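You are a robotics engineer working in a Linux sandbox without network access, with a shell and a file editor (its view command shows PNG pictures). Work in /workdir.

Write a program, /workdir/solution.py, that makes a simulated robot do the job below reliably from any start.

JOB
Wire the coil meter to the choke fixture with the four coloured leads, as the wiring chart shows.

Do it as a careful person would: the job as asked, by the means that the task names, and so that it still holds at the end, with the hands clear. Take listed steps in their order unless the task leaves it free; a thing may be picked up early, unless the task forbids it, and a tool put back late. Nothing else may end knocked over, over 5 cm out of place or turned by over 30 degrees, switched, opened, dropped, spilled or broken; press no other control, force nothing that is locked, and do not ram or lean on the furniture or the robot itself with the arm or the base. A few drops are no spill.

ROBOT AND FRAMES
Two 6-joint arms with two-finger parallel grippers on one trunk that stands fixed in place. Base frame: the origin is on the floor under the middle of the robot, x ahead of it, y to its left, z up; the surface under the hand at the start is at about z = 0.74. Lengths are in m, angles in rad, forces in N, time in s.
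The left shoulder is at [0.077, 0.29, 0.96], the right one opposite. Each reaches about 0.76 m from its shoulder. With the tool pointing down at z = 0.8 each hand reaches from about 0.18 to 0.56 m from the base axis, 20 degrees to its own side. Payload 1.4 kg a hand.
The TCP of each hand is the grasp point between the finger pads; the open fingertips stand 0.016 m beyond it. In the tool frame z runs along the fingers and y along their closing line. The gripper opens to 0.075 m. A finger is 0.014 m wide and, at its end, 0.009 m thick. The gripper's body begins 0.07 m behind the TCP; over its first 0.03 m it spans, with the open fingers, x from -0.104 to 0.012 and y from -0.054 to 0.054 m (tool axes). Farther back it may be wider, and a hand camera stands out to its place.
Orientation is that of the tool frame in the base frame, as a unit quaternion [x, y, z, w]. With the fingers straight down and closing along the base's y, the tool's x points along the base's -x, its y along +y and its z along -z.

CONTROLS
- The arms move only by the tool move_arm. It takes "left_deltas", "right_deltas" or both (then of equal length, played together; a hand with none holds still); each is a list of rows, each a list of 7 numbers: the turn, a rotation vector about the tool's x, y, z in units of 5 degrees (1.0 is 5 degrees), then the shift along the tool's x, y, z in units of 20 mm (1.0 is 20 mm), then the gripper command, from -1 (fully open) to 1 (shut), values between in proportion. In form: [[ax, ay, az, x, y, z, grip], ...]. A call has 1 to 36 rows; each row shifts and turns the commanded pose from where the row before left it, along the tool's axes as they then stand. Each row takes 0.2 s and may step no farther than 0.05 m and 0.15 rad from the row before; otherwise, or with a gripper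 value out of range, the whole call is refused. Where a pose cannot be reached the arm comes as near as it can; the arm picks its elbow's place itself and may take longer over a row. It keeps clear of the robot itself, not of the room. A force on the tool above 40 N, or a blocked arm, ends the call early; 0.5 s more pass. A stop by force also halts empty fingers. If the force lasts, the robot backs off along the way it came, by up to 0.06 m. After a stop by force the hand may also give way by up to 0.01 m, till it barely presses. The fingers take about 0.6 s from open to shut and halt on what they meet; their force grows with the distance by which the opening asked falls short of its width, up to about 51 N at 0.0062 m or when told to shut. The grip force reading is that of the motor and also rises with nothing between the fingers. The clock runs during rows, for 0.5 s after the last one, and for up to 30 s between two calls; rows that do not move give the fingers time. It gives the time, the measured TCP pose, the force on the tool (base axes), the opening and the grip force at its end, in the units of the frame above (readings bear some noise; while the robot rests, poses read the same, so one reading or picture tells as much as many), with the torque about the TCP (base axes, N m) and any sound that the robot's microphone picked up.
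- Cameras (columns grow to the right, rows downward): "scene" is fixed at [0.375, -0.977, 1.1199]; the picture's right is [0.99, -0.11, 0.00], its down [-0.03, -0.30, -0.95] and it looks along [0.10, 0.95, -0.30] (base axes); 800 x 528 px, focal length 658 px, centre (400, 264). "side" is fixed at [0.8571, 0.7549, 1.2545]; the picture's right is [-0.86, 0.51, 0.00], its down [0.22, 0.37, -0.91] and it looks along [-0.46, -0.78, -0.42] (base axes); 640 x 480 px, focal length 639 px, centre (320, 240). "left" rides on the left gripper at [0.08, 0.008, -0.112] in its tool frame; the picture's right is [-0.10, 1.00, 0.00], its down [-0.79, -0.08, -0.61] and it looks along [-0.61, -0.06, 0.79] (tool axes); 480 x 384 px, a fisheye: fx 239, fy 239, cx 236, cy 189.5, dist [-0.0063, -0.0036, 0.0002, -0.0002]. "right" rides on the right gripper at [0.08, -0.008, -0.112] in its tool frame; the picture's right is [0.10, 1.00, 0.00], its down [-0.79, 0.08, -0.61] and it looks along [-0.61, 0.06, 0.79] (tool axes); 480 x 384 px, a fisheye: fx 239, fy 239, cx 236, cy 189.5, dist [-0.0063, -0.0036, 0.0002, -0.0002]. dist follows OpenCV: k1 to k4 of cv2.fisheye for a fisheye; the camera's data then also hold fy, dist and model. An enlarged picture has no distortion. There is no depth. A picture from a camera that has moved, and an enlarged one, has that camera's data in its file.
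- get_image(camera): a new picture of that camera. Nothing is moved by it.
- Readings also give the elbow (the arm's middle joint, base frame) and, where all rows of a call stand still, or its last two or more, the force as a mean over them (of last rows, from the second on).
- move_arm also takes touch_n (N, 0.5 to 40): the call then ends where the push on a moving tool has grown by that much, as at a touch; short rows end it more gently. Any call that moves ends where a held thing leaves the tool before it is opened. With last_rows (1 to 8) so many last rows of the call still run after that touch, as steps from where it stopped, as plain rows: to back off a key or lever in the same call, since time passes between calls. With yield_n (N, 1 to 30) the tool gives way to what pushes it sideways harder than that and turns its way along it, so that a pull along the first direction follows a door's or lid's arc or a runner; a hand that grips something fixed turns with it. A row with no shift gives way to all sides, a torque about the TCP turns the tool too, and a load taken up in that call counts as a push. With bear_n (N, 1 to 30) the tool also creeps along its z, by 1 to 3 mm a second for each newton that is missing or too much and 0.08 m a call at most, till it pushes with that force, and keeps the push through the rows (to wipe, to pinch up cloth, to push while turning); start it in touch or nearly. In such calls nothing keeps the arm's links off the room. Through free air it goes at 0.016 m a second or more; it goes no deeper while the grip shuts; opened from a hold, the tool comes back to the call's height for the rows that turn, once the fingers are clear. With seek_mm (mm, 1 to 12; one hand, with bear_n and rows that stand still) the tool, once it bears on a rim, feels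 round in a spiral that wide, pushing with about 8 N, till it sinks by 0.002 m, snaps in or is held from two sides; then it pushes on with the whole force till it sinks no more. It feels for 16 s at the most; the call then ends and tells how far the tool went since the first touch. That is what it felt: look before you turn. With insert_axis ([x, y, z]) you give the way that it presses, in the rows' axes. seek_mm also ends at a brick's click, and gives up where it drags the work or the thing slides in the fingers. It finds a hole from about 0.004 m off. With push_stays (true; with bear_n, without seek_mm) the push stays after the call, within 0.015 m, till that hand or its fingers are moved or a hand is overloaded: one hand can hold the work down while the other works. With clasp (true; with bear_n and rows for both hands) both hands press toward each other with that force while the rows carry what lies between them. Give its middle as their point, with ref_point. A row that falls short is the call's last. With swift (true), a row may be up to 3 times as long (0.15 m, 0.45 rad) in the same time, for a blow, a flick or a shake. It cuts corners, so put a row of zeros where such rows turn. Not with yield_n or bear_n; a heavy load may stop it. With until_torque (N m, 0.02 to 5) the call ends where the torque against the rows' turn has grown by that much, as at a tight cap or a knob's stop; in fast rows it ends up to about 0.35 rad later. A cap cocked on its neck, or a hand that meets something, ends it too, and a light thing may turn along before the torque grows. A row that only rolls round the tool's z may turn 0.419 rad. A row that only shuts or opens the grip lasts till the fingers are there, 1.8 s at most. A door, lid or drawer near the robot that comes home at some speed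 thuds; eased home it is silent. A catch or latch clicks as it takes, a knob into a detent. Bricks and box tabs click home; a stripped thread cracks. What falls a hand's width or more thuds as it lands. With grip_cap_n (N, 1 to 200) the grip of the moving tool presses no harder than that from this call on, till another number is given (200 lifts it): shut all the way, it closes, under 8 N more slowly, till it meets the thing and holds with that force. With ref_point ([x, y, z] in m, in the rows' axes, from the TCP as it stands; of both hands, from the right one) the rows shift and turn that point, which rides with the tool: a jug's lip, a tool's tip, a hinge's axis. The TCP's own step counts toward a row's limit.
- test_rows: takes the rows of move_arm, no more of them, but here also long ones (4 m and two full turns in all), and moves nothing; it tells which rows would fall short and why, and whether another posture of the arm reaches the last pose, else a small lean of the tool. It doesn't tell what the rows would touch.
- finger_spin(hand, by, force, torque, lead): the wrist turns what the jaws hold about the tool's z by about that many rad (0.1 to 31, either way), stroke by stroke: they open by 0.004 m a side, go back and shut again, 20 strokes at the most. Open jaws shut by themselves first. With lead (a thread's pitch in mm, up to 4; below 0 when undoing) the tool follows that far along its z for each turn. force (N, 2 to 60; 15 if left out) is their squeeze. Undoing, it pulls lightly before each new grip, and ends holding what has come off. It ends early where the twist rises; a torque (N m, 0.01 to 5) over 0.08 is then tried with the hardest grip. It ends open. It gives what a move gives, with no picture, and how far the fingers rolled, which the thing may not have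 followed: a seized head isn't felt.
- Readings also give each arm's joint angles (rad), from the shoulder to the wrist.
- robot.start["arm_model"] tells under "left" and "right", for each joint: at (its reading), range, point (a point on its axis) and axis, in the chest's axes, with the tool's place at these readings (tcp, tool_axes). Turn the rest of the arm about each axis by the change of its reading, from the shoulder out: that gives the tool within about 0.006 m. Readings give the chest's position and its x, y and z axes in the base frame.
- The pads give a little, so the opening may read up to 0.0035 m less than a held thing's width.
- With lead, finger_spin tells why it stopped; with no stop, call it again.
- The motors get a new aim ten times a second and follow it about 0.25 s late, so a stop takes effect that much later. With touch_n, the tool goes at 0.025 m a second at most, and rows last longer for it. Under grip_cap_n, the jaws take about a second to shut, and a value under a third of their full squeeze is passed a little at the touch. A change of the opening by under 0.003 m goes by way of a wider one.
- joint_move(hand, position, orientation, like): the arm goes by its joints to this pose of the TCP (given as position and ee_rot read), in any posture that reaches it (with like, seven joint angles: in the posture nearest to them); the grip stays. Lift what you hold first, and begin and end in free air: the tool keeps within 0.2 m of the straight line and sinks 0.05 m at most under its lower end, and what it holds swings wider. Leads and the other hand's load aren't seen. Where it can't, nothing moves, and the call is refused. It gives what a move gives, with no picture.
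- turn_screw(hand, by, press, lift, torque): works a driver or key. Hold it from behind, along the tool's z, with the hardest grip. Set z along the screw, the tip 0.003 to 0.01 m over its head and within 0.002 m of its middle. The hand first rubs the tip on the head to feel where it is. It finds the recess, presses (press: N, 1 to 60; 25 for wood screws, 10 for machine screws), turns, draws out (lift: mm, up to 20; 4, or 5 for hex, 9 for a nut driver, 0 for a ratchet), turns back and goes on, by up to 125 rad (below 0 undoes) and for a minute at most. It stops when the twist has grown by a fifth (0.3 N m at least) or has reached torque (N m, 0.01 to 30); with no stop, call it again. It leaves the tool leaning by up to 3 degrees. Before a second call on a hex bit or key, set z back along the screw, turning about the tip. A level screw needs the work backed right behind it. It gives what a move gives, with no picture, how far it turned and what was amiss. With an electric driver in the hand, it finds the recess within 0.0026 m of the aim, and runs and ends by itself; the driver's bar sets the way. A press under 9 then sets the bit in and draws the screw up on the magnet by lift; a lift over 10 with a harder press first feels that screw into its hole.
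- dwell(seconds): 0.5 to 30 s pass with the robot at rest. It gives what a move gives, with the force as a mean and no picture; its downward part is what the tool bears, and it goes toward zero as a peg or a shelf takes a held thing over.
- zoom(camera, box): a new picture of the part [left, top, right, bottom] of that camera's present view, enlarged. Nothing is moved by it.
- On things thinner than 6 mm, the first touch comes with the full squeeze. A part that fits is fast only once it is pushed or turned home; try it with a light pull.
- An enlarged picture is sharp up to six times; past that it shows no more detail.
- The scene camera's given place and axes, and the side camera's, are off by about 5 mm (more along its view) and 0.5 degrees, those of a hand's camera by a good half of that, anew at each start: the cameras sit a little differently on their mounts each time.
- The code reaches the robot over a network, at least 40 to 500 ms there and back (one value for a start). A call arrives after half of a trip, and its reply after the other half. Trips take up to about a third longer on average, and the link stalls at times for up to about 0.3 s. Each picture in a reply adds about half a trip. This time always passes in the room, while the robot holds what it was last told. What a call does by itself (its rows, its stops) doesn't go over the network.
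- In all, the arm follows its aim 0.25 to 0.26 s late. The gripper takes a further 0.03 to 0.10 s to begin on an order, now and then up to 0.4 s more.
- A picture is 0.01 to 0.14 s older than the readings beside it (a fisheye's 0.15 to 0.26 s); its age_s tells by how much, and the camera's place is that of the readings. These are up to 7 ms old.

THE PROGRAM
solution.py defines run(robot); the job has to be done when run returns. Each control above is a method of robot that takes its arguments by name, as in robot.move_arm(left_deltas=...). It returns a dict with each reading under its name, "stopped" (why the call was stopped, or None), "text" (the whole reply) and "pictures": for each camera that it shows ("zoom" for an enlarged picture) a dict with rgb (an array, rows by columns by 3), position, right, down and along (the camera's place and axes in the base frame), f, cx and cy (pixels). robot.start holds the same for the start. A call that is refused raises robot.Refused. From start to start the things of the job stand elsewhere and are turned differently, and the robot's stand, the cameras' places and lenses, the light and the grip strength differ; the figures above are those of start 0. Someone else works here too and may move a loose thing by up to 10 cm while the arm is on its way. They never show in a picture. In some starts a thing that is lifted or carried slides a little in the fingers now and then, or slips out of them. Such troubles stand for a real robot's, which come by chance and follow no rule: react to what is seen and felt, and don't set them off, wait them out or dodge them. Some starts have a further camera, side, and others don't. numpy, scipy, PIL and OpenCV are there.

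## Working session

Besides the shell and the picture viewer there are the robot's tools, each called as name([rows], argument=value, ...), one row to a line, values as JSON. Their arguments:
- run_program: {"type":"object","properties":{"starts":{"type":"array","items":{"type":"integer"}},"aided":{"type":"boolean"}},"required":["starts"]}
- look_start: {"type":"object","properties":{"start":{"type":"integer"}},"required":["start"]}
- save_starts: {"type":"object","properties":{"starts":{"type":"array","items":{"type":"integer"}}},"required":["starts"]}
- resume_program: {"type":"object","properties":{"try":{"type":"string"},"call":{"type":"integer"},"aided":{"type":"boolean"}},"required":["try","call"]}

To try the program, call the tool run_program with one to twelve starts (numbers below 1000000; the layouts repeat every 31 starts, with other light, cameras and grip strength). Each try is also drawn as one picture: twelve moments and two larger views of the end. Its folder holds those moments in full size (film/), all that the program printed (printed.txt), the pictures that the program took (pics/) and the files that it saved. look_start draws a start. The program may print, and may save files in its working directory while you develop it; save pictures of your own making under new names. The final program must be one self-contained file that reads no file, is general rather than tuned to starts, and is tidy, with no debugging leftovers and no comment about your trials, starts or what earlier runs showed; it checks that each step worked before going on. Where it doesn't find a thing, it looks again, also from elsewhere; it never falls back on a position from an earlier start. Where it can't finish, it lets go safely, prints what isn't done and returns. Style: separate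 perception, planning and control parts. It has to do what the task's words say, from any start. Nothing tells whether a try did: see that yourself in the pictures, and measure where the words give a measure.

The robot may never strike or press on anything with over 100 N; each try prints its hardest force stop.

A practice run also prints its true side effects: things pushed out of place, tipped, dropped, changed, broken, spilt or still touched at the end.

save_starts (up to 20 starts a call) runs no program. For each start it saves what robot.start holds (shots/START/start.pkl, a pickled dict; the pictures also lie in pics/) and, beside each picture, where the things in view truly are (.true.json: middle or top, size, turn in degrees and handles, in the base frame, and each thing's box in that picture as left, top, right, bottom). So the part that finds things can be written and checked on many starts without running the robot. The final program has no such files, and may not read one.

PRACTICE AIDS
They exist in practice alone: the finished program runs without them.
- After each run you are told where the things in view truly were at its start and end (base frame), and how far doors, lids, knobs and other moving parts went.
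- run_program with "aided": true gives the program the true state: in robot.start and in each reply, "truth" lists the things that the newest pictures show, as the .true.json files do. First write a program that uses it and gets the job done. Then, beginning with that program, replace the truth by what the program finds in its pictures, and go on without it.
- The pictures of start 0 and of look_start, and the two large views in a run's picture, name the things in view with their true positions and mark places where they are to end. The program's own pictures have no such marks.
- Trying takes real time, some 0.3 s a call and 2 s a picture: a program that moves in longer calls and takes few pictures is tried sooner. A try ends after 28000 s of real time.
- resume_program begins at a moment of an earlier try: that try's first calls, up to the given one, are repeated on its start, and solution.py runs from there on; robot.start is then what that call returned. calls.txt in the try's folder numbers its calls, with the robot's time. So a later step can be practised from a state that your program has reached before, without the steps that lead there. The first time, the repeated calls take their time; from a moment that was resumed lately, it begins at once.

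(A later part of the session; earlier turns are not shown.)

```bash
cd /workdir/src; cat p60_hand.py p70_cell.py
```

```text
# ======================================================================
# Control: one hand
# ======================================================================

class Hand(Arm):
    """An arm with its gripper and camera; it makes up for the sag and friction of its joints."""

    PLAY = 1e-3 * np.array([2, 3, 3, 4, 3, 3])
    WIDE, FREE_STRAIN, MOST_STRAIN = 0.075, 0.015, 0.09

    def __init__(self, robot, side, estimate):
        start = robot.start
        chest = Pose(start["chest position"], nearest_rotation(np.transpose(start["chest axes"])))
        super().__init__(side, Chain(start["arm_model"][side], chest), estimate)
        self.robot = robot
        self.read(start)
        estimate.add_arm(side, self.chain, self.reading)
        self.aim, self.sag, self.sense = self.reading, np.zeros(6), np.zeros(6)
        self.opening, self.snagged = self.WIDE, False
        self.lens = View(start["pictures"][side])
        self.mount = self.pose.inverse() @ self.lens.pose

    def read(self, reply):
        axes = Rotation.from_quat(reply[self.side + "_ee_rot"]).as_matrix()
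        self.reading = self.chain.angles(Pose(reply[self.side + "_position"], axes))
        self.width = reply[self.side + "_grip_width"]
        self.force = np.array(reply[self.side + "_force"])

    @property
    def angles(self):
        return self.reading + self.offsets

    @property
    def pose(self):
        return self.chain.pose(self.angles)

    @property
    def holds_plug(self):
        return self.opening == 0 and 1.3 * PLUG_RADIUS < self.width < 2.1 * PLUG_RADIUS

    @property
    def fingers(self):
        return Fingers(self.pose, self.width)

    @property
    def lag(self):
        """How far each joint falls short of its command, beyond its known sag and play."""
        return self.aim - self.reading - self.PLAY * self.sense - self.sag

    @property
    def strain(self):
        """How far something holds the hand back from where it was sent."""
        return float(np.linalg.norm(self.chain.jacobian(self.angles, self.pose.p)[:3] @ self.lag))

    def look(self, point=None, span=None):
        """A picture from this hand, or an enlarged one of the span around a point."""
        self.lens.pose = self.pose @ self.mount
        if point is None:
            picture = self.robot.get_image(camera=self.side)["pictures"][self.side]
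        else:
            picture = enlarged(self.robot, self.side, self.lens, self.lens.project(point),
                               span * self.lens.scale_at(point))
        view = View(picture)
        view.pose = self.lens.pose
        record(self, view)  # DEV
        return view

    def rows(self, aims, pace):
        """Rows that lead the commanded pose through these joint angles, easing in and out."""
        way = [self.aim]
        for aim in aims:
            way += list(np.linspace(way[-1], aim, 2 + int(np.abs(aim - way[-1]).max() / 0.1))[1:])
        poses = [self.chain.pose(q) for q in way]
        effort = np.cumsum([0] + [max(np.divide(a.gap(b), (0.04, 0.12))) / pace + 1e-6
                                  for a, b in itertools.pairwise(poses)])
        steps = np.array([0.35])
        while steps.sum() < effort[-1]:
            ramp = 0.35 * np.arange(1, len(steps) + 2)
            steps = np.minimum(np.minimum(ramp, ramp[::-1]), 1)
        marks = np.cumsum(steps) / steps.sum() * effort[-1]
        stations = np.transpose([np.interp(marks, effort, joint) for joint in np.transpose(way)])
        poses = [poses[0]] + [self.chain.pose(q) for q in stations]
        return [self.row(a.inverse() @ b) for a, b in itertools.pairwise(poses)]

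    def row(self, step=Pose(np.zeros(3))):
        return [*map(float, np.degrees(rotation_vector(step.R)) / 5), *map(float, step.p / 0.02),
                float(1 - 2 * self.opening / self.WIDE)]

    def play(self, rows):
        """Play rows; False if they were cut short, which also resets the commanded pose."""
        for first in range(0, len(rows), 36):
            reply = self.robot.move_arm(**{self.side + "_deltas": rows[first:first + 36]})
            self.read(reply)
            note("play", self.side, len(rows), self.pose.p, "strain", self.strain * 1e3, "F", reply[self.side + "_force"], "w", self.width, odd(reply))  # DEV
            if reply["stopped"] or "out of reach" in reply["text"]:
                self.aim = self.reading + self.sag
                return False
        return True

    def aims(self, path):
        """What to command for a path of true joint angles."""
        aims = []
        for before, q in itertools.pairwise([self.angles, *path]):
            self.sense = np.where(np.abs(q - before) > 0.0012, np.sign(q - before), self.sense)
            aims.append(q - self.offsets + self.sag + self.PLAY * self.sense)
        return aims

    def send(self, *legs, pace=1.0):
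        """Play lists of commanded joint angles, with a short rest after each."""
        rows = []
        for leg in legs:
            leg = np.clip(leg, self.chain.limits[:, 0] + 0.005, self.chain.limits[:, 1] - 0.005)
            rows += self.rows(leg, pace) + [self.row()]
            self.aim = leg[-1]
        return self.play(rows)

    def follow(self, path, pace=1.0):
        """Move through free air, and learn from it how far the joints sag here."""
        arrived = self.send(self.aims(path), pace=pace)
        if self.strain < self.FREE_STRAIN:
            self.sag = self.sag + self.lag
        return arrived

    def stages(self, path, length):
        """A path cut into pieces over which the hand moves by about this length."""
        way = [q for a, b in itertools.pairwise([self.angles, *path])
               for q in np.linspace(a, b, 2 + int(np.abs(b - a).max() / 0.04))[1:]]
        places = np.array([self.pose.p] + [self.chain.pose(q).p for q in way])
        covered = np.cumsum(np.linalg.norm(np.diff(places, axis=0), axis=1))
        count = 1 + int(covered[-1] / length)
        ends = np.searchsorted(covered, covered[-1] * np.arange(1, count) / count)
        return [list(piece) for piece in np.split(np.array(way), ends) if len(piece)]

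    def carry(self, path):
        """Follow a path with a plug in short stages; if its lead holds it back, go back again."""
        done, self.snagged = [self.angles], False
        for stage in self.stages(path, 0.075):
            arrived = self.send(self.aims(stage))
            if not self.holds_plug:
                return False
            done += stage
            if not arrived or self.strain > self.FREE_STRAIN:
                self.snagged = arrived
                note("SNAG", self.strain * 1e3, self.pose.p)  # DEV
                self.send(self.aims(done[-2::-1]), pace=0.7)
                return False
        self.sag = self.sag + self.lag
        return True

    def tug(self, path):
        """Pull a lead along a path until it comes free, or until it takes too much force."""
        taut = False
        for stage in self.stages(path, 0.04):
            if not self.send(self.aims(stage), pace=0.5) or not self.holds_plug:
                break
            note("TUG", self.strain * 1e3, self.pose.p)  # DEV
            if self.strain > self.MOST_STRAIN or (taut and self.strain < 0.6 * self.FREE_STRAIN):
                break
            taut |= self.strain > self.FREE_STRAIN

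    def glide(self, *goals, pace=0.6):
        """Move in straight lines through some poses."""
        return self.follow([q for a, b in itertools.pairwise([self.pose, *goals])
                            for q in self.line(a, b)], pace)

    def touch_down(self, goal):
        """Lower the hand a little past a pose, and on until it rests lightly on something."""
        for depth in (0.002, 0.006, 0.01):
            self.send(self.aims(self.line(self.pose, goal.shifted(-depth * UP))), pace=0.3)
            if self.pose.p[2] > goal.p[2] - depth + 0.001 and self.force[2] > 1.5:
                return True
        return False

    def press(self, point, stages, rest):
        """Push a point down in stages of (depth, force), then ease off at the depth rest."""
        poses = [self.pose.shifted(-depth * UP) for depth, _ in stages]
        path = [self.nearest(pose, 0) for pose in poses]
        pushing = [aim + loaded(self, q, point - depth * UP, -force * UP)
                   for aim, q, (depth, force) in zip(self.aims(path), path, stages)]
        eased = self.aims([self.nearest(self.pose.shifted(-rest * UP), 0)])
        return self.send(pushing, pushing[-1:], eased, pace=0.25)

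    def set_opening(self, opening):
        self.opening = opening
        self.play([self.row()])


def enlarged(robot, camera, lens, middle, size):
    """The picture of a square of a camera's view, kept within that view."""
    size = int(np.clip(size, 80, min(lens.size) - 2))
    left, top = (int(v) for v in np.clip(middle - size / 2, 0, lens.size - size))
    return robot.zoom(camera=camera, box=[left, top, left + size, top + size])["pictures"]["zoom"]


# ======================================================================
# Control: looking and getting about
# ======================================================================

class CannotFinish(Exception):
    """Something that the job needs was not found."""


class Cell:
    """What is known about the bench, and the moves and looks that keep it up to date."""

    def __init__(self, robot):
        self.robot = robot
        self.estimate = Estimate()
        self.hands = [Hand(robot, side, self.estimate) for side in ("left", "right")]
        self.unparked = set(self.hands)
        self.wiring = self.bench = None
        self.lying = {colour: [] for colour in COLOURS}
        self.cables = {colour: np.zeros((0, 3)) for colour in COLOURS}
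        self.standing = {}

    def socket(self, colour, kind, box=None):
        return (box or self.estimate.box(kind)).apply(socket_place(self.wiring[colour][kind]))

    def mate(self, colour, kind):
        """Where the other end of a lead is plugged in, if it is."""
        other = next(other for other in KINDS if other is not kind)
        return self.socket(colour, other) if (colour, other) in self.standing else None

    def room(self, colour=None, kind=None):
        """The obstacles, less the cable of a lead in work and its plug on a box."""
        return Room({kind: self.estimate.box(kind) for kind in self.estimate.found},
                    [upright_plug(self.socket(*end), 0, 0) for end in self.standing if end != (colour, kind)],
                    [track.pose for tracks in self.lying.values() for track in tracks],
                    np.vstack([points for other, points in self.cables.items() if other != colour]))

    def hands_near(self, point):
        return sorted(self.hands, key=lambda hand: np.linalg.norm(hand.chain.points[0] - point))

    def way(self, hand, goal, *onward):
        """A hand's path over all that is in the way to a pose, and on through others."""
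        far = np.linalg.norm((goal.p - hand.pose.p)[:2]) > 0.16
        path = hand.route(self.room(), hand.pose, goal, max(hand.opening, hand.width),
                          BENCH + (0.15 if far else 0.03))
        return path + [q for a, b in itertools.pairwise([goal, *onward]) for q in hand.line(a, b)]

    def make_way(self, hand):
        for other in self.unparked - {hand}:
            self.park(other)
        self.unparked.add(hand)

    def cross(self, hand, goal):
        self.unparked.add(hand)
        return any(hand.follow(self.way(hand, goal)) for _ in range(2))

    def travel(self, hand, goal):
        """Bring an empty hand to a pose, with the other hand parked."""
        self.make_way(hand)
        return self.cross(hand, goal)

    def carry(self, hand, goal, *onward):
        self.make_way(hand)
        return hand.carry(self.way(hand, goal, *onward))

    def park(self, hand):
        shoulder = hand.chain.points[0]
        outward = np.sign(shoulder[1]) * np.radians(50)
        place = shoulder * [1, 1, 0] + 0.26 * bearing(outward) + (BENCH + 0.25) * UP
        self.cross(hand, Pose(place, tool_axes(outward, 0.15)))
        self.unparked.discard(hand)

    def go_to_see(self, hand, target, distance, **wishes):
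        pose = hand.viewpoint(self.room(), np.array(target), distance, **wishes)
        note("go_to_see", hand.side, target, pose and pose.p)  # DEV
        return pose is not None and self.travel(hand, pose)

    def take_in(self, hand, kind, sighting):
        """Learn from a sighting of a box; gives that box's pose as seen, or None."""
        if sighting is None or sighting.met < 100:
            note("no sighting", kind.name, sighting and sighting.met)  # DEV
            return None
        seen = hand.pose.inverse() @ sighting.pose
        if not self.estimate.observe(hand.side, hand.chain, hand.reading, kind,
                                     sighting._replace(pose=seen)):
            return None
        return hand.pose @ seen

    def measure(self, hand, kind):
        """Measure a box from where a hand is; if it is not where expected, search the view."""
        def closely(guess):
            view = hand.look(guess.p, 0.25)
            return self.take_in(hand, kind, measure_box(view, kind, guess, 0.04)) is not None

        if kind in self.estimate.found and closely(self.estimate.box(kind)):
            return True
        rough = find_box(hand.look(), kind)
        return rough is not None and closely(rough.pose)

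    def locate_box(self, kind, hands):
        """Look for a box, where it was last seen first and then all over the bench."""
        places = [self.estimate.box(kind).p] if kind in self.estimate.found else []
        places += [(x, y, kind.top) for x in (0.45, 0.55, 0.35) for y in (0, 0.2, -0.2)]
        for place, hand in itertools.product(places, hands):
            if self.go_to_see(hand, place, 0.28, tilts=(25, 35, 15)) and self.measure(hand, kind):
                return
        raise CannotFinish(f"the {kind.name} was not found")

    def view_of_box(self, hand, kind, point, span, by_labels):
        """A close view round a point, and a box's pose as that view shows it (or None)."""
        view, box = hand.look(point, span), self.estimate.box(kind)
        sighting = (measure_box(view, kind, box, 0.03) if by_labels
                    else fit_box(view, kind, align_box(view, kind, box, 0.01)))
        box = self.take_in(hand, kind, sighting)
        return view.placed(hand.pose @ hand.mount), box

    def locate_camera(self, hand):
        place = locate_camera(hand.look(hand.pose.p, 0.16).placed(hand.mount), hand.width)
        note("camera", hand.side, hand.mount.p * 1e3, place is not None and place * 1e3)  # DEV
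        if place is not None:
            hand.mount.p = place
        return place is not None

    def chart_views(self):
        """Pictures that may show the chart: from the fixed cameras, then from the hands."""
        def with_closer(camera, view):
            yield view
            extent = chart_extent(view)
            if extent is not None:
                yield View(enlarged(self.robot, camera, view, *extent)).placed(view.pose)

        for camera in ("scene", "side"):
            if camera in self.robot.start["pictures"]:
                yield from with_closer(camera, View(self.robot.start["pictures"][camera]))
        behind = self.estimate.box(FIXTURE).p * [0, 1, 0] + [self.estimate.box(METER).p[0] + 0.27, 0, 0]
        for aside, distance in itertools.product((-0.08, 0.12, -0.28, 0.32), (0.48, 0.56)):
            target = behind + [0, aside, BENCH + 0.12]
            hand = self.hands_near(target)[0]
            if self.go_to_see(hand, target, distance, tilts=(52, 45, 60)):
                yield from with_closer(hand.side, hand.look())

    def loose_count(self, colour):
        return sum((colour, kind) not in self.standing for kind in KINDS)

    def remember(self, colour, tracks):
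        """Put plugs just seen in the place of those known before."""
        others = [old for old in self.lying[colour]
                  if all(np.linalg.norm(old.pose.p - new.pose.p) > 0.02 for new in tracks)]
        self.lying[colour] = (tracks + others)[:self.loose_count(colour)]

    def forget(self, colour, track):
        self.lying[colour] = [other for other in self.lying[colour]
                              if np.linalg.norm(other.pose.p - track.pose.p) > 0.01]

    def plug_places(self, view, colour):
        """Where a wide view may show loose plugs of a lead."""
        room, eye = self.room(), view.pose.p
        plugged = [self.socket(*end) + up * UP for end in self.standing if end[0] == colour
                   for up in (0.005, 0.02, 0.035)]
        places = [room.resting_place(eye, ray) for ray in thick_spots(view, colour)
                  if all(np.linalg.norm(np.cross(ray, point - eye)) > 0.011 for point in plugged)]
        return [place for place in places if place is not None]

    def notice_leads(self, view):
        """Bring what is known of all loose plugs and cables up to date with a wide view."""
        for colour in COLOURS:
            old = self.cables[colour]
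            self.cables[colour] = np.vstack([old[~view.shows(view.project(old))], cable_points(view, colour)])
            places = self.plug_places(view, colour) if self.loose_count(colour) else []
            found = distinct(plug_near(view, colour, place, 0.002, 0.02, 0.8) for place in places)
            self.remember(colour, found)
            note("noticed", colour, [(t.pose.p, heading(t.pose.R[:, 2]) * 57.3) for t in found]) if found else 0  # DEV

    def side_places(self):
        """Where to look for leads: beside and between the boxes, nearer and farther."""
        middle = np.mean([self.estimate.box(kind).p for kind in KINDS], axis=0) * [1, 1, 0]
        return [middle + [x, y, BENCH] for x in (-0.08, -0.17, 0.03) for y in (0.38, -0.38, 0)]

    def locate_plugs(self, colour):
        """The loose plugs of a lead, looked for where last seen first and then all over."""
        places = [(track.pose.p, 0.22) for track in self.lying[colour]]
        places += [(place, 0.33) for place in self.side_places()]
        for place, distance in places:
            hand = next((h for h in self.hands_near(place) if self.go_to_see(h, place, distance)), None)
            if hand is None:
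                continue
            view = hand.look()
            self.notice_leads(view)
            tracks = self.measure_plugs(hand, colour, self.plug_places(view, colour))
            if tracks:
                self.remember(colour, tracks)
                return tracks
        return []

    def measure_plugs(self, hand, colour, places):
        """The plugs that closer pictures show at some places."""
        tracks, view = [], None
        for place in places[:4]:
            if len(tracks) == self.loose_count(colour):
                break
            if view is None or not view.shows(view.project(place), 70):
                view = hand.look(place, 0.15)
            tracks = distinct([*tracks, plug_near(view, colour, place, 0.003, 0.12, 0.8)
                               or plug_near(view, colour, place, 0.02, 0.6, 0.65)])
        return tracks

    def inspect(self, kind):
        """Look at the plugs on a box, from several sides if need be, and note how each sits."""
        unseen = [colour for colour in COLOURS if (colour, kind) in self.standing]
        for swing, hand in itertools.product((0, 0.45, -0.45), self.hands_near(self.estimate.box(kind).p)):
            middle = self.estimate.box(kind).p + 0.012 * UP
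            if unseen and self.go_to_see(hand, middle, 0.3, tilts=(42, 35, 50), swing=swing):
                view, box = self.view_of_box(hand, kind, middle, 0.23, True)
                if box is None:
                    self.measure(hand, kind)
                for colour in list(unseen) if box else ():
                    gap = standing_gap(view, colour, self.socket(colour, kind, box))
                    note("CHECK", colour, kind.name, gap and gap * 1e3, truth(colour))  # DEV
                    if gap is not None:
                        self.standing[colour, kind] = gap
                        unseen.remove(colour)
        for colour in unseen:
            del self.standing[colour, kind]

    def survey(self):
        """Find the boxes, calibrate both hands on them, read the chart and find the leads."""
        for hand, kind in zip(self.hands, KINDS):
            self.locate_camera(hand)
            self.measure(hand, kind)
        for kind in KINDS:
            if kind not in self.estimate.found:
                self.locate_box(kind, self.hands)
        meter = self.estimate.box(METER).p
        self.bench = Bench(meter[0] - 0.215, meter[1] - 0.55, meter[1] + 0.4)
        for hand, place, kinds in zip(self.hands, self.side_places(), (KINDS[::-1], KINDS)):
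            for kind in kinds:
                if self.go_to_see(hand, self.estimate.box(kind).p, 0.24, tilts=(30, 40, 20)):
                    self.measure(hand, kind)
            if self.go_to_see(hand, place, 0.34):
                self.notice_leads(hand.look())
        self.wiring = next(filter(None, map(read_chart, self.chart_views())), None)
        if self.wiring is None:
            raise CannotFinish("the wiring chart could not be read")
        note("wiring", {c: [k.sockets[i] for k, i in e.items()] for c, e in self.wiring.items()})  # DEV
```

```bash
cd /workdir/src; cat p75_handling.py p80_job.py p90_dev.py; cat ../tmp/lg.sh ../tmp/show.py ../tmp/ed.py ../tmp/build.py
```

```text
# ======================================================================
# Control: taking and laying down
# ======================================================================

class Handling:
    """One hand's work with the loose plugs of one lead."""

    def __init__(self, cell, hand, colour):
        self.cell, self.hand, self.colour = cell, hand, colour
        self.held = None

    def take(self, track, grip):
        """Grip a lying plug; False if that failed."""
        cell, hand, plug = self.cell, self.hand, levelled(track.pose)
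        cell.forget(self.colour, track)
        room = cell.room(self.colour)
        hand.opening = next((opening for opening in (0.03, 0.024)
                             if not room.cables_at(plug, 0.012, 0.02, opening / 2 + 0.006)
                             and room.clearance(grip_pose(plug, grip), opening, room.lying) > 0.003), 0.019)
        cell.travel(hand, grip_pose(plug, grip, 0.04))
        return self.close_on(widened(track, [0.001, 0.005, 0.005], [0.12, 0.05]), grip, False)

    def close_on(self, track, grip, resting):
        """Set the open fingers down round a plug, guided by the camera, and shut them."""
        hand, room = self.hand, self.cell.room(self.colour)
        for _ in range(7):
            seen = sight_plug(hand.look(track.pose.p, 0.075), self.colour, track, hand.fingers)
            if seen is None or not can_take(hand, room, levelled(seen.pose), grip, -0.002):
                break
            track, plug, pose = seen, levelled(seen.pose), hand.pose
            goal = grip_pose(plug, grip)
            above, aside, along = np.abs(plug.local(pose.p) - plug.local(goal.p))
            askew = pose.gap(goal)[1]
            note("take", resting, along * 1e3, aside * 1e3, above * 1e3, askew * 57.3, plug.p, truth(self.colour))  # DEV
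            play = hand.opening / 2 - PLUG_RADIUS
            astride = resting and aside < play + 0.001
            if astride and aside < 0.003 and along < 0.003 and askew < 0.2:
                hand.set_opening(0)
                if hand.holds_plug:
                    self.held = squared(pose.inverse() @ plug)
                    return True
                hand.set_opening(PASSING_OPENING)
                break
            if astride:
                hand.glide(goal.shifted(0.003 * UP))
            if astride or (not resting and aside < 0.7 * play and askew < 0.08 and above < 0.025):
                resting = hand.touch_down(goal)
                rise = hand.pose.p[2] - goal.p[2]
                if rise > 0.008:
                    break
                track, resting = track._replace(pose=track.pose.shifted(resting * rise * UP)), True
            else:
                resting = False
                hand.glide(goal.shifted(0.016 * UP))
            track = widened(track, [0.0003, 0.002, 0.003], [0.08, 0.05])
        self.cell.remember(self.colour, [track])
        hand.glide(hand.pose.shifted(0.03 * UP))
        return False

    def set_down(self, spot, grip):
        """Bring the held plug down on a spot, still holding it; False if it did not get there."""
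        cell, hand = self.cell, self.hand
        tool = grip_pose(spot, grip)
        if not hand.holds_plug or not cell.carry(hand, *run_in(hand, cell.room(), tool, spot.R[:, 2])):
            return False
        hand.touch_down(tool)
        return hand.holds_plug

    def let_go(self):
        hand = self.hand
        self.cell.remember(self.colour, [expected(lying_plug([*hand.pose.p[:2], BENCH], np.pi), [0.01] * 3, [1, 1])])
        hand.set_opening(PASSING_OPENING)
        hand.glide(hand.pose.shifted(0.03 * UP))

    def regrip(self, grip):
        """Change to the plugging grip on a plug just set down, keeping it between the fingers."""
        hand = self.hand
        hand.set_opening(CAGE_OPENING)
        hand.touch_down(hand.pose)
        plug = levelled(hand.pose @ held_pose(grip))
        hand.send(hand.aims([hand.nearest(grip_pose(plug, Grip(tilt, False), -0.001))
                             for tilt in np.linspace(grip.tilt, PLUGGING_GRIP.tilt, 8)]), pace=0.5)
        return self.close_on(expected(plug, [0.001, 0.002, 0.006], [0.1, 0.15]), PLUGGING_GRIP, True)


# ======================================================================
# Control: plugging in
# ======================================================================

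class Plugging:
    """One hand's work at one socket, with the other hand's camera watching from the side."""

    def __init__(self, cell, hand, colour, kind):
        self.cell, self.hand, self.colour, self.kind = cell, hand, colour, kind
        self.watcher = next(other for other in cell.hands if other is not hand)
        self.azimuth = self.held = self.socket = self.watching_poses = None

    def aim_for(self, held):
        """Choose the direction from which to plug in with this grip; False if there is none."""
        cell = self.cell
        self.held, self.socket = held, cell.socket(self.colour, self.kind)
        self.azimuth = plugging_azimuth(self.hand, cell.room(self.colour, self.kind),
                                        cell.estimate.box(self.kind), self.socket, held)
        return self.azimuth is not None

    def tool_over(self, height):
        """The tool's pose that has the pin's tip this high over the socket."""
        return upright_plug(self.socket, self.azimuth, PIN_LENGTH + height) @ self.held.inverse()

    def look(self, by_labels=False):
        """The hand's own close view of the socket, and the box in it (None if it is not there)."""
        cell, kind = self.cell, self.kind
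        box = cell.estimate.box(kind)
        plate = cell.socket(self.colour, kind) + box.R @ [BOX_FRONT, 0, -kind.plate]
        view, box = cell.view_of_box(self.hand, kind, 0.42 * (plate + self.hand.pose.p) + 0.16 * box.p,
                                     0.15, by_labels)
        if box is not None:
            self.socket = cell.socket(self.colour, kind, box)
        return view, box

    def watch(self):
        """The watching hand's close view of the socket, placed in the box's frame; or None."""
        view, box = self.cell.view_of_box(self.watcher, self.kind, self.socket + 0.015 * UP, 0.17, False)
        return box and view.placed(box.inverse() @ view.pose)

    def move_watcher(self):
        pose = next(self.watching_poses, None)
        note("watcher", pose and pose.p)  # DEV
        return pose is not None and self.cell.cross(self.watcher, pose)

    def measure_held(self, by_labels):
        """Find where the plug is in the hand, by both cameras; False if the socket is not seen."""
        hand, side_view = self.hand, self.watch()
        view, box = self.look(by_labels)
        if box is None:
            return False
        fingers = Fingers(Pose(np.zeros(3)), hand.width)
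        track = side_view and sight_plug(side_view.placed(hand.pose.inverse() @ box @ side_view.pose), self.colour,
                                         expected(self.held, [0.004, 0.0006, 0.004], [0.015, 0.25]), fingers, 0.5)
        if track is None and self.move_watcher():
            return self.measure_held(False)
        track = track or expected(self.held, [0.0003, 0.0006, 0.003], [0.015, 0.01])
        track = sight_plug(view.placed(hand.mount), self.colour, track, fingers, 0.45) or track
        self.held = track.pose
        return True

    def stand(self):
        """Push the held plug into the socket until it stands there; False if that failed."""
        hand, room = self.hand, self.cell.room(self.colour, self.kind)
        self.watching_poses = itertools.islice(self.watcher.watching_poses(room, self.socket, self.azimuth), 0, 9, 3)
        self.move_watcher()
        misses, pressed = 0, False
        for step in range(16):
            if not hand.holds_plug or not self.measure_held(step == 0):
                return False
            plug = hand.pose @ self.held
            tip = tip_of(plug)
            height, miss = tip[2] - self.socket[2], np.linalg.norm((tip - self.socket)[:2])
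            lean = angle_between(plug.R[:, 2], -UP)
            note("stand", self.colour, self.kind.name, "tip", (tip - self.socket) @ rotation(self.azimuth * UP) * 1e3, "lean", plug.R[:, 2] @ rotation(self.azimuth * UP) * 57.3, "held", held_pose(PLUGGING_GRIP).local(self.held.p) * 1e3, rotation_vector(held_pose(PLUGGING_GRIP).R.T @ self.held.R) * 57.3, truth(self.colour))  # DEV
            if height < -0.007:
                return True
            if pressed and height > -0.003:
                misses, pressed = misses + 1, False
                hand.glide(hand.pose.shifted(0.005 * UP))
                if misses == 3:
                    return False
            elif height < -0.003 or (height < 0.006 and miss < 0.0012 and lean < 0.06):
                depth = height + PIN_LENGTH - FIRST_STOP
                stages = [(height + 0.002, 0), (height + 0.005, 1.5), (depth, 3.5), (depth + 0.002, STAND_FORCE)]
                hand.press(tip, [stage for stage in stages if stage[0] > 0], depth)
                pressed = True
            elif can_press(hand, room, self.tool_over(FIRST_STOP - PIN_LENGTH), self.socket, STAND_FORCE) \
                    or self.aim_for(self.held):
                hand.glide(self.tool_over(0.012 if height > 0.025 else 0.003))
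            else:
                return False
        return False

    def press_home(self):
        """Grip the standing plug steeply and press it until it snaps in."""
        hand, room = self.hand, self.cell.room(self.colour, self.kind)
        forces = iter((HOME_FORCE, 1.3 * HOME_FORCE, 1.6 * HOME_FORCE))
        gap, moves = FIRST_STOP, 0
        while moves < 8:
            goal = homing_pose(hand, room, self.socket, self.azimuth)
            if goal is None:
                break
            miss = goal.local(hand.pose.p)
            note("home", self.colour, self.kind.name, gap * 1e3, miss * 1e3, truth(self.colour))  # DEV
            if moves == 0 or abs(miss[1]) > 0.0015 or np.linalg.norm(miss) > 0.004:
                hand.glide(goal)
                moves += 1
            else:
                force = next(forces, None)
                if force is None:
                    break
                hand.set_opening(0)
                if hand.holds_plug:
                    hand.press(self.socket, [(0.5 * gap, 0.5 * force), (gap, force)], gap)
                hand.set_opening(PASSING_OPENING)
            view, box = self.look()
            gap = box and standing_gap(view, self.colour, self.socket, hand.fingers)
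            if gap is None or gap < SEATED_GAP:
                break
        hand.glide(hand.pose.shifted(0.015 * UP - 0.035 * bearing(self.azimuth)))
        note("DONE", self.colour, self.kind.name, gap and gap * 1e3, truth(self.colour))  # DEV
        self.cell.standing[self.colour, self.kind] = FIRST_STOP if gap is None else gap


# ======================================================================
# Control: the job
# ======================================================================

class Job:
    """The steps of the job."""

    def __init__(self, cell):
        self.cell = cell
        self.failed = []
        self.middle = np.mean([cell.estimate.box(kind).p[1] for kind in KINDS])
        self.homes = {colour: np.mean([track.pose.p[1] for track in cell.lying[colour]] or [self.middle])
                      for colour in COLOURS}

    def boxes_for(self, colour):
        """The boxes, the one nearer to where a lead first lay first."""
        return sorted(KINDS, key=lambda kind: abs(self.cell.estimate.box(kind).p[1] - self.homes[colour]))

    def ends(self):
        """The ends to plug in, those of the outer leads first."""
        colours = sorted(COLOURS, key=lambda colour: -abs(self.homes[colour] - self.middle))
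        return [(colour, kind) for colour in colours for kind in self.boxes_for(colour)]

    def undone(self):
        return [end for end in self.ends() if self.cell.standing.get(end, 1) > SEATED_GAP]

    def untried(self, picks):
        """The first of some picks that has not failed before; or None."""
        return next((pick for pick in picks if not any(
            (pick.arm, pick.grip) == (old.arm, old.grip)
            and np.linalg.norm(pick.track.pose.p - old.track.pose.p) < 0.012 for old in self.failed)), None)

    def choose(self, colour, kind):
        """Look for a lead's loose plugs, and choose how to get one to its socket on a box."""
        cell, tracks = self.cell, self.cell.locate_plugs(colour)
        room, box, socket = cell.room(colour), cell.estimate.box(kind), cell.socket(colour, kind)
        pluggers = [hand for hand in cell.hands if plugging_azimuth(hand, room, box, socket) is not None]
        return self.untried(possible_picks(cell.hands, pluggers, room, tracks, socket,
                                           cell.mate(colour, kind), cell.bench))

    def draw_out(self, colour, kind):
        """Free a lead that is caught under a box, by its plug nearer to the middle."""
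        cell, culprit = self.cell, self.boxes_for(colour)[0]
        hand = cell.hands[0 if self.homes[colour] > self.middle else 1]
        tracks = sorted(cell.locate_plugs(colour), key=lambda track: abs(track.pose.p[1] - self.middle))
        room, mate = cell.room(colour), cell.mate(colour, kind)
        goal = drawing_pose(hand, room, cell.estimate.box(culprit), mate)
        pick = self.untried(Pick(hand, track, grip, None, False) for track in tracks for grip in DRAWING_GRIPS
                            if can_take(hand, room, levelled(track.pose), grip, 0.002))
        note("DRAW", colour, goal and goal.p, pick and (pick.track.pose.p, pick.grip))  # DEV
        if goal is None or pick is None:
            return
        handling = Handling(cell, hand, colour)
        if not handling.take(pick.track, pick.grip):
            self.failed.append(pick)
            return
        lifted = hand.pose.shifted(0.04 * UP)
        hand.tug(hand.line(hand.pose, lifted) + hand.line(lifted, goal))
        spots = laying_spots(room, lying_plug(hand.pose.p * [1, 1, 0] + BENCH * UP, np.pi),
                             cell.socket(colour, kind), mate, cell.bench)
        spot = next((spot for spot in spots if all(can_take(hand, room, spot, grip, 0.015)
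                                                   for grip in (pick.grip, PLUGGING_GRIP))), pick.track.pose)
        if hand.holds_plug:
            tool = grip_pose(levelled(spot), pick.grip)
            hand.follow(hand.line(hand.pose, tool.shifted(0.03 * UP)), 0.6)
            hand.touch_down(tool)
        handling.let_go()
        cell.locate_box(culprit, [hand])

    def plug_in(self, handling, kind):
        """Plug in a plug held with the plugging grip, or else put it back."""
        cell, hand, colour = self.cell, handling.hand, handling.colour
        plugging, origin = Plugging(cell, hand, colour, kind), levelled(hand.pose @ handling.held)
        if not (plugging.aim_for(handling.held) and cell.carry(hand, plugging.tool_over(0.035))):
            handling.let_go()
        elif plugging.stand():
            hand.set_opening(PASSING_OPENING)
            plugging.press_home()
        else:
            hand.glide(hand.pose.shifted(0.03 * UP))
            handling.set_down(origin, PLUGGING_GRIP)
            handling.let_go()
            cell.locate_box(kind, [hand])

    def connect(self, colour, kind):
        """Bring a loose end of a lead into its socket on a box."""
        cell = self.cell
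        for _ in range(8):
            pick = None if (colour, kind) in cell.standing else self.choose(colour, kind)
            if pick is None:
                note("NOPICK", colour, kind.name, truth(colour)) if (colour, kind) not in cell.standing else 0  # DEV
                return
            note("PICK", colour, kind.name, pick.arm.side, pick.track.pose.p, pick.grip, pick.regrip, pick.spot and (pick.spot.p, heading(pick.spot.R[:, 2]) * 57.3), truth(colour))  # DEV
            hand, handling = pick.arm, Handling(cell, pick.arm, colour)
            hand.snagged = False
            if not handling.take(pick.track, pick.grip):
                self.failed.append(pick)
            elif pick.spot is not None and not (handling.set_down(pick.spot, pick.grip) and pick.regrip):
                handling.let_go()
            elif pick.spot is None or handling.regrip(pick.grip):
                self.plug_in(handling, kind)
            if hand.snagged:
                self.draw_out(colour, kind)

    def press_again(self, colour, kind):
        """Go back to a plug that stands in its socket but is not home."""
        cell = self.cell
        for hand in cell.hands_near(cell.socket(colour, kind)):
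            plugging = Plugging(cell, hand, colour, kind)
            if plugging.aim_for(held_pose(PLUGGING_GRIP)):
                hand.opening = PASSING_OPENING
                cell.travel(hand, plugging.tool_over(0.01).shifted(-0.03 * bearing(plugging.azimuth)))
                if plugging.look(by_labels=True)[1] is not None:
                    return plugging.press_home()

    def work(self):
        """Plug everything in and inspect it, and go over what is amiss again."""
        for _ in range(4):
            for end in self.undone():
                if end in self.cell.standing:
                    self.press_again(*end)
                else:
                    self.connect(*end)
            for kind in KINDS:
                self.cell.inspect(kind)
            if not self.undone():
                return


def run(robot):
    robot = Recorder(robot)  # DEV
    cell, job = Cell(robot), None
    try:
        cell.survey()
        job = Job(cell)
        job.work()
    except (CannotFinish, robot.Refused) as trouble:
        print("Stopped early:", trouble)
    for hand in cell.hands:
        if hand.opening == 0:
            hand.set_opening(PASSING_OPENING)
        if hand in cell.unparked:
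            cell.park(hand)
    if job is None:
        print("Not done: no lead is plugged in.")
    for colour, kind in job.undone() if job else ():
        print(f"Not done: the {colour} lead is not home in socket "
              f"{kind.sockets[cell.wiring[colour][kind]]} of the {kind.name}.")
    print("cpu", int(time.process_time()))  # DEV


import time, pickle, sys
np.set_printoptions(precision=3, suppress=True, linewidth=250)
LIMIT = 620
DEVSTATE = {"calls": 0, "truth": [], "log": None, "clock": 0}


def _short(x):
    if isinstance(x, (float, np.floating)):
        return f"{x:.3f}" if abs(x) < 2 else f"{x:.1f}"
    if isinstance(x, np.ndarray):
        return "[" + " ".join(f"{v:.3f}" if np.abs(x).max() < 1.3 else f"{v:.1f}" for v in x.ravel()) + "]"
    if isinstance(x, (list, tuple)):
        return "(" + " ".join(map(_short, x)) + ")"
    return str(x)


def note(*a):
    if DEVSTATE["log"] is None:
        DEVSTATE["log"] = open("log.txt", "w")
    print(f"#{DEVSTATE['calls']} {DEVSTATE['clock']:.0f}s", *map(_short, a), file=DEVSTATE["log"], flush=True)


def odd(reply):
    return [l for l in reply["text"].split("\n") if not l.startswith(("left_", "right_", "chest", "clock", "left joints", "right joints", "truth"))] or ""


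def truth(colour):
    return [(np.array(t["centre"]), t.get("yaw"), t.get("tilt")) for t in DEVSTATE["truth"] if t["name"] == colour + " plug"]


def record(hand, view):
    with open("views.pkl", "ab") as f:
        pickle.dump(dict(call=DEVSTATE["calls"], side=hand.side, p=view.pose.p, R=view.pose.R, reading=hand.reading, state=hand.estimate.state.copy(),
                         mount=(hand.mount.p, hand.mount.R), width=hand.width, truth=DEVSTATE["truth"]), f)


class Recorder:
    def __init__(self, robot):
        self._robot, self.start, self.Refused = robot, robot.start, robot.Refused

    def __getattr__(self, name):
        def call(**kw):
            reply = getattr(self._robot, name)(**kw)
            DEVSTATE["calls"] += 1
            if DEVSTATE["calls"] == LIMIT:
                raise CannotFinish("dev limit")
            DEVSTATE["clock"] = reply.get("clock", DEVSTATE["clock"])
            if reply.get("pictures") and "truth" in reply:
                DEVSTATE["truth"] = reply["truth"]
            return reply
        return call
#!/bin/bash
# lg.sh RUN from to [pattern]
awk -v a=$2 -v b=$3 '{n=substr($1,2)+0} n>=a && n<=b' /workdir/runs/$1/log.txt | grep -E "${4:- (PICK|stand|DONE|watcher|no|home|take|Moved|SNAG|CHECK) }" | sed 's/((\[/[/; s/\.000//g' | cut -c1-${W:-200}
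from lib import *
a=sys.argv[2:]; sc=1.0
if '.' in a[-1]: sc=float(a.pop())
Run(sys.argv[1]).show([int(x) for x in a],cols=4 if sc>.7 else 6,scale=sc)
import os
os.chdir('/workdir/src')
def sub(f,*pairs):
    s=open(f).read()
    for a,b in pairs:
        assert a in s,(f,a); s=s.replace(a,b)
    open(f,'w').write(s)
def between(f,a,b,new):
    s=open(f).read(); i=s.index(a); j=s.index(b,i) if b else len(s); open(f,'w').write(s[:i]+new+s[j:])
import glob,sys,re
final='final' in sys.argv
s=''.join(open(f).read() for f in sorted(glob.glob('/workdir/src/p[0-8]*.py' if final else '/workdir/src/p*.py')))
if final: s=''.join(l for l in s.splitlines(True) if not l.rstrip().endswith('# DEV'))
compile(s,'solution.py','exec')
open('/workdir/solution.py','w').write(s); print(len(s.splitlines()),'lines')
```

run_program(starts=[0,2,6,27,3,14,18,9], aided=true)

```text
start 0: the program ran to its end; ended at 1067 s after 621 calls; force stops 0; side effects: none; picture: runs/017_start0/film.png
truly, at the start (base frame, m): red lead middle [0.575, -0.437, 0.743]; red plug middle [0.453, -0.343, 0.746], turned -119.0 degrees; red plug middle [0.431, -0.381, 0.746], turned -119.0 degrees; yellow lead middle [0.461, 0.307, 0.743]; yellow plug middle [0.329, 0.387, 0.746], turned -113.0 degrees; yellow plug middle [0.312, 0.347, 0.746], turned -113.0 degrees; blue lead middle [0.432, 0.202, 0.743]; blue plug middle [0.282, 0.206, 0.746], turned -93.0 degrees; blue plug middle [0.28, 0.162, 0.746], turned -93.0 degrees; green lead middle [0.425, -0.363, 0.745]; green plug middle [0.274, -0.381, 0.746], turned -75.0 degrees; green plug middle [0.285, -0.424, 0.746], turned -75.0 degrees; coil meter middle [0.487, 0.065, 0.794], turned -90.0 degrees; choke fixture middle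 [0.437, -0.172, 0.771], turned -101.0 degrees
truly, at the end (base frame, m): red lead middle [0.496, -0.231, 0.773]; red plug middle [0.411, -0.13, 0.786], turned -90.0 degrees; red plug middle [0.355, -0.364, 0.747], turned -63.0 degrees; yellow lead middle [0.525, -0.012, 0.847]; yellow plug middle [0.418, -0.094, 0.786], turned -176.0 degrees; yellow plug middle [0.453, 0.101, 0.8], turned -108.0 degrees; blue lead middle [0.515, 0.142, 0.804]; blue plug middle [0.453, 0.029, 0.8], turned -100.0 degrees; blue plug middle [0.354, 0.237, 0.747], turned -116.0 degrees; green lead middle [0.488, -0.134, 0.818]; green plug middle [0.389, -0.235, 0.786], turned -89.0 degrees; green plug middle [0.453, -0.007, 0.8], turned -50.0 degrees
Stopped early: dev limit
Not done: the red lead is not home in socket A of the meter.
Not done: the blue lead is not home in socket 4 of the fixture.
cpu 84

start 2: the program ran to its end; ended at 1012 s after 621 calls; force stops 2, the hardest at 40 N; side effects: none; picture: runs/017_start2/film.png
truly, at the start (base frame, m): red lead middle [0.395, -0.214, 0.743]; red plug middle [0.262, -0.137, 0.746], turned -95.0 degrees; red plug middle [0.258, -0.181, 0.746], turned -95.0 degrees; yellow lead middle [0.459, 0.512, 0.743]; yellow plug middle [0.306, 0.493, 0.746], turned -75.0 degrees; yellow plug middle [0.318, 0.45, 0.746], turned -75.0 degrees; blue lead middle [0.415, 0.35, 0.743]; blue plug middle [0.262, 0.367, 0.746], turned -88.0 degrees; blue plug middle [0.263, 0.323, 0.746], turned -88.0 degrees; green lead middle [0.489, -0.43, 0.743]; green plug middle [0.345, -0.374, 0.746], turned -103.0 degrees; green plug middle [0.335, -0.417, 0.746], turned -103.0 degrees; choke fixture middle [0.395, -0.07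, 0.771], turned -91.0 degrees; coil meter middle [0.438, 0.165, 0.794], turned -90.0 degrees
truly, at the end (base frame, m): red lead middle [0.4, 0.035, 0.813]; red plug middle [0.263, 0.029, 0.747], turned 88.0 degrees; red plug middle [0.361, -0.034, 0.786], turned -77.0 degrees; yellow lead middle [0.466, 0.091, 0.849]; yellow plug middle [0.361, 0.002, 0.786], turned -165.0 degrees; yellow plug middle [0.403, 0.201, 0.8], turned -103.0 degrees; blue lead middle [0.489, 0.229, 0.798]; blue plug middle [0.403, 0.129, 0.8], turned -100.0 degrees; blue plug middle [0.339, 0.337, 0.747], turned 69.0 degrees; green lead middle [0.441, -0.017, 0.799]; green plug middle [0.359, -0.142, 0.786], turned -12.0 degrees; green plug middle [0.403, 0.093, 0.8], turned 51.0 degrees; coil meter middle [0.438, 0.165, 0.794], turned -90.0 degrees
Stopped early: dev limit
Not done: the blue lead is not home in socket 4 of the fixture.
Not done: the red lead is not home in socket A of the meter.
cpu 90

start 6: the program ran to its end; ended at 846 s after 621 calls; force stops 0; side effects: none; picture: runs/017_start6/film.png
truly, at the start (base frame, m): red lead middle [0.556, -0.243, 0.743]; red plug middle [0.406, -0.217, 0.746], turned -59.0 degrees; red plug middle [0.429, -0.255, 0.746], turned -59.0 degrees; yellow lead middle [0.617, 0.316, 0.744]; yellow plug middle [0.486, 0.403, 0.746], turned -114.0 degrees; yellow plug middle [0.473, 0.361, 0.746], turned -119.0 degrees; blue lead middle [0.497, 0.287, 0.744]; blue plug middle [0.344, 0.297, 0.746], turned -89.0 degrees; blue plug middle [0.346, 0.252, 0.746], turned -85.0 degrees; green lead middle [0.524, -0.435, 0.743]; green plug middle [0.386, -0.368, 0.746], turned -108.0 degrees; green plug middle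 [0.372, -0.41, 0.746], turned -108.0 degrees; coil meter middle [0.537, 0.115, 0.794], turned -90.0 degrees; choke fixture middle [0.578, -0.12, 0.771], turned -93.0 degrees
truly, at the end (base frame, m): red lead middle [0.491, 0.011, 0.795]; red plug middle [0.546, -0.082, 0.786], turned -94.0 degrees; red plug middle [0.503, 0.187, 0.807], turned -88.0 degrees; yellow lead middle [0.592, 0.114, 0.841]; yellow plug middle [0.548, -0.046, 0.786], turned 172.0 degrees; yellow plug middle [0.503, 0.151, 0.8], turned -99.0 degrees; blue lead middle [0.568, 0.221, 0.772]; blue plug middle [0.428, 0.251, 0.746], turned -92.0 degrees; blue plug middle [0.426, 0.236, 0.746], turned -81.0 degrees; green lead middle [0.597, -0.057, 0.841]; green plug middle [0.54, -0.189, 0.786], turned -79.0 degrees; green plug middle [0.503, 0.043, 0.8], turned 74.0 degrees
Stopped early: dev limit
Not done: the blue lead is not home in socket D of the meter.
Not done: the blue lead is not home in socket 4 of the fixture.
Not done: the red lead is not home in socket A of the meter.
cpu 116

start 27: the program ran to its end; ended at 1035 s after 553 calls; force stops 0; side effects: none; picture: runs/017_start27/film.png
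truly, at the start (base frame, m): red lead middle [0.477, -0.264, 0.743]; red plug middle [0.355, -0.17, 0.746], turned -120.0 degrees; red plug middle [0.333, -0.208, 0.746], turned -120.0 degrees; yellow lead middle [0.444, 0.446, 0.743]; yellow plug middle [0.306, 0.494, 0.746], turned -115.0 degrees; yellow plug middle [0.287, 0.454, 0.746], turned -115.0 degrees; blue lead middle [0.565, 0.393, 0.743]; blue plug middle [0.411, 0.381, 0.746], turned -78.0 degrees; blue plug middle [0.421, 0.338, 0.746], turned -78.0 degrees; green lead middle [0.488, -0.403, 0.743]; green plug middle [0.34, -0.36, 0.746], turned -98.0 degrees; green plug middle [0.334, -0.403, 0.746], turned -98.0 degrees; choke fixture middle [0.477, -0.07, 0.771], turned -85.0 degrees; coil meter middle [0.487, 0.165, 0.794], turned -90.0 degrees
truly, at the end (base frame, m): red lead middle [0.51, 0.092, 0.851]; red plug middle [0.453, 0.237, 0.8], turned 92.0 degrees; red plug middle [0.439, -0.037, 0.786], turned -76.0 degrees; yellow lead middle [0.435, 0.16, 0.805]; yellow plug middle [0.436, -0.001, 0.786], turned -107.0 degrees; yellow plug middle [0.453, 0.201, 0.8], turned -99.0 degrees; blue lead middle [0.521, 0.0, 0.812]; blue plug middle [0.446, -0.109, 0.786], turned 136.0 degrees; blue plug middle [0.453, 0.129, 0.8], turned -95.0 degrees; green lead middle [0.524, -0.016, 0.805]; green plug middle [0.449, -0.145, 0.786], turned -85.0 degrees; green plug middle [0.453, 0.093, 0.8], turned 68.0 degrees
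cpu 93

start 3: the program ran to its end; ended at 998 s after 621 calls; force stops 0; side effects: none; picture: runs/017_start3/film.png
truly, at the start (base frame, m): red lead middle [0.498, -0.34, 0.743]; red plug middle [0.361, -0.268, 0.746], turned -108.0 degrees; red plug middle [0.347, -0.31, 0.746], turned -107.0 degrees; yellow lead middle [0.518, 0.479, 0.743]; yellow plug middle [0.363, 0.473, 0.746], turned -79.0 degrees; yellow plug middle [0.371, 0.43, 0.746], turned -79.0 degrees; blue lead middle [0.544, 0.192, 0.743]; blue plug middle [0.435, 0.301, 0.746], turned -127.0 degrees; blue plug middle [0.408, 0.266, 0.746], turned -127.0 degrees; green lead middle [0.487, -0.396, 0.743]; green plug middle [0.336, -0.393, 0.746], turned -88.0 degrees; green plug middle [0.335, -0.415, 0.746], turned -85.0 degrees; choke fixture middle [0.513, -0.108, 0.771], turned -85.0 degrees; coil meter middle [0.537, 0.115, 0.795], turned -90.0 degrees
truly, at the end (base frame, m): red lead middle [0.502, -0.222, 0.766]; red plug middle [0.389, -0.325, 0.747], turned -52.0 degrees; red plug middle [0.386, -0.309, 0.747], turned -58.0 degrees; yellow lead middle [0.551, 0.063, 0.847]; yellow plug middle [0.473, -0.039, 0.786], turned -171.0 degrees; yellow plug middle [0.447, 0.14, 0.8], turned -81.0 degrees; blue lead middle [0.548, -0.037, 0.848]; blue plug middle [0.482, -0.147, 0.786], turned -170.0 degrees; blue plug middle [0.478, 0.075, 0.8], turned -135.0 degrees; green lead middle [0.547, -0.086, 0.811]; green plug middle [0.485, -0.183, 0.786], turned -76.0 degrees; green plug middle [0.493, 0.042, 0.8], turned -42.0 degrees
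Stopped early: dev limit
Not done: the red lead is not home in socket 2 of the fixture.
Not done: the red lead is not home in socket A of the meter.
cpu 101

start 14: the program ran to its end; ended at 1119 s after 621 calls; force stops 0; side effects: none; picture: runs/017_start14/film.png
truly, at the start (base frame, m): red lead middle [0.434, -0.193, 0.743]; red plug middle [0.283, -0.219, 0.746], turned -72.0 degrees; red plug middle [0.296, -0.261, 0.746], turned -72.0 degrees; yellow lead middle [0.571, 0.536, 0.743]; yellow plug middle [0.419, 0.509, 0.746], turned -72.0 degrees; yellow plug middle [0.433, 0.467, 0.746], turned -72.0 degrees; blue lead middle [0.49, 0.163, 0.743]; blue plug middle [0.373, 0.265, 0.746], turned -123.0 degrees; blue plug middle [0.349, 0.227, 0.746], turned -123.0 degrees; green lead middle [0.458, -0.287, 0.743]; green plug middle [0.313, -0.338, 0.746], turned -62.0 degrees; green plug middle [0.333, -0.377, 0.746], turned -62.0 degrees; coil meter middle [0.488, 0.115, 0.795], turned -90.0 degrees; choke fixture middle [0.535, -0.106, 0.772], turned -91.0 degrees
truly, at the end (base frame, m): red lead middle [0.426, -0.22, 0.752]; red plug middle [0.618, -0.262, 0.747], turned -85.0 degrees; red plug middle [0.21, -0.235, 0.741], turned 48.0 degrees; yellow lead middle [0.581, 0.07, 0.837]; yellow plug middle [0.502, -0.029, 0.787], turned -169.0 degrees; yellow plug middle [0.487, 0.175, 0.801], turned -129.0 degrees; blue lead middle [0.503, 0.187, 0.816]; blue plug middle [0.581, 0.252, 0.748], turned 125.0 degrees; blue plug middle [0.468, 0.105, 0.8], turned -26.0 degrees; green lead middle [0.547, -0.039, 0.842]; green plug middle [0.493, -0.173, 0.787], turned -78.0 degrees; green plug middle [0.458, 0.071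, 0.801], turned 54.0 degrees
Stopped early: dev limit
Not done: the red lead is not home in socket 2 of the fixture.
Not done: the red lead is not home in socket A of the meter.
Not done: the blue lead is not home in socket 4 of the fixture.
cpu 115

start 18: the program ran to its end; ended at 1086 s after 621 calls; force stops 1, the hardest at 40 N; side effects: none; picture: runs/017_start18/film.png
truly, at the start (base frame, m): red lead middle [0.431, -0.35, 0.743]; red plug middle [0.278, -0.331, 0.746], turned -89.0 degrees; red plug middle [0.279, -0.375, 0.746], turned -89.0 degrees; yellow lead middle [0.457, 0.415, 0.743]; yellow plug middle [0.306, 0.383, 0.746], turned -70.0 degrees; yellow plug middle [0.321, 0.342, 0.746], turned -70.0 degrees; blue lead middle [0.555, 0.183, 0.743]; blue plug middle [0.433, 0.277, 0.746], turned -120.0 degrees; blue plug middle [0.411, 0.24, 0.746], turned -120.0 degrees; green lead middle [0.416, -0.523, 0.743]; green plug middle [0.296, -0.426, 0.746], turned -121.0 degrees; green plug middle [0.274, -0.464, 0.746], turned -121.0 degrees; choke fixture middle [0.471, -0.163, 0.771], turned -103.0 degrees; coil meter middle [0.487, 0.065, 0.794], turned -90.0 degrees
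truly, at the end (base frame, m): red lead middle [0.485, 0.007, 0.847]; red plug middle [0.446, -0.12, 0.786], turned -90.0 degrees; red plug middle [0.367, 0.125, 0.8], turned -13.0 degrees; yellow lead middle [0.505, 0.024, 0.847]; yellow plug middle [0.454, -0.085, 0.786], turned 139.0 degrees; yellow plug middle [0.386, 0.095, 0.8], turned -74.0 degrees; blue lead middle [0.487, 0.143, 0.8]; blue plug middle [0.345, 0.301, 0.747], turned -137.0 degrees; blue plug middle [0.423, 0.034, 0.8], turned -138.0 degrees; green lead middle [0.496, -0.096, 0.843]; green plug middle [0.422, -0.225, 0.786], turned -97.0 degrees; green plug middle [0.442, 0.003, 0.8], turned 94.0 degrees
Stopped early: dev limit
Not done: the blue lead is not home in socket 4 of the fixture.
cpu 83

start 9: the program ran to its end; ended at 999 s after 621 calls; force stops 1, the hardest at 40 N; side effects: cm red lead a on the floor; cm red lead b on the floor; picture: runs/017_start9/film.png
truly, at the start (base frame, m): red lead middle [0.441, -0.281, 0.743]; red plug middle [0.297, -0.335, 0.747], turned -62.0 degrees; red plug middle [0.318, -0.374, 0.746], turned -61.0 degrees; yellow lead middle [0.505, 0.227, 0.744]; yellow plug middle [0.383, 0.321, 0.746], turned -120.0 degrees; yellow plug middle [0.363, 0.285, 0.746], turned -123.0 degrees; blue lead middle [0.456, 0.202, 0.744]; blue plug middle [0.309, 0.224, 0.746], turned -90.0 degrees; blue plug middle [0.297, 0.184, 0.746], turned -91.0 degrees; green lead middle [0.521, -0.488, 0.743]; green plug middle [0.386, -0.456, 0.746], turned -95.0 degrees; green plug middle [0.383, -0.5, 0.746], turned -95.0 degrees; choke fixture middle [0.442, -0.217, 0.772], turned -107.0 degrees; coil meter middle [0.488, 0.015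, 0.794], turned -90.0 degrees; wiring chart middle [0.73, -0.295, 0.873], turned -97.0 degrees
truly, at the end (base frame, m): red lead middle [0.089, -0.453, 0.008]; red plug middle [0.243, -0.482, 0.008], turned 30.0 degrees; red plug middle [-0.055, -0.462, 0.007], turned -160.0 degrees; yellow lead middle [0.46, 0.009, 0.81]; yellow plug middle [0.403, -0.166, 0.786], turned 127.0 degrees; yellow plug middle [0.453, 0.051, 0.8], turned -107.0 degrees; blue lead middle [0.509, 0.086, 0.824]; blue plug middle [0.575, 0.2, 0.752], turned 44.0 degrees; blue plug middle [0.453, -0.021, 0.8], turned -114.0 degrees; green lead middle [0.415, -0.198, 0.822]; green plug middle [0.283, -0.246, 0.786], turned -107.0 degrees; green plug middle [0.453, -0.057, 0.8], turned -80.0 degrees; choke fixture middle [0.362, -0.235, 0.771], turned -147.0 degrees
Stopped early: dev limit
Not done: the blue lead is not home in socket 4 of the fixture.
Not done: the red lead is not home in socket 2 of the fixture.
Not done: the red lead is not home in socket A of the meter.
cpu 101
```

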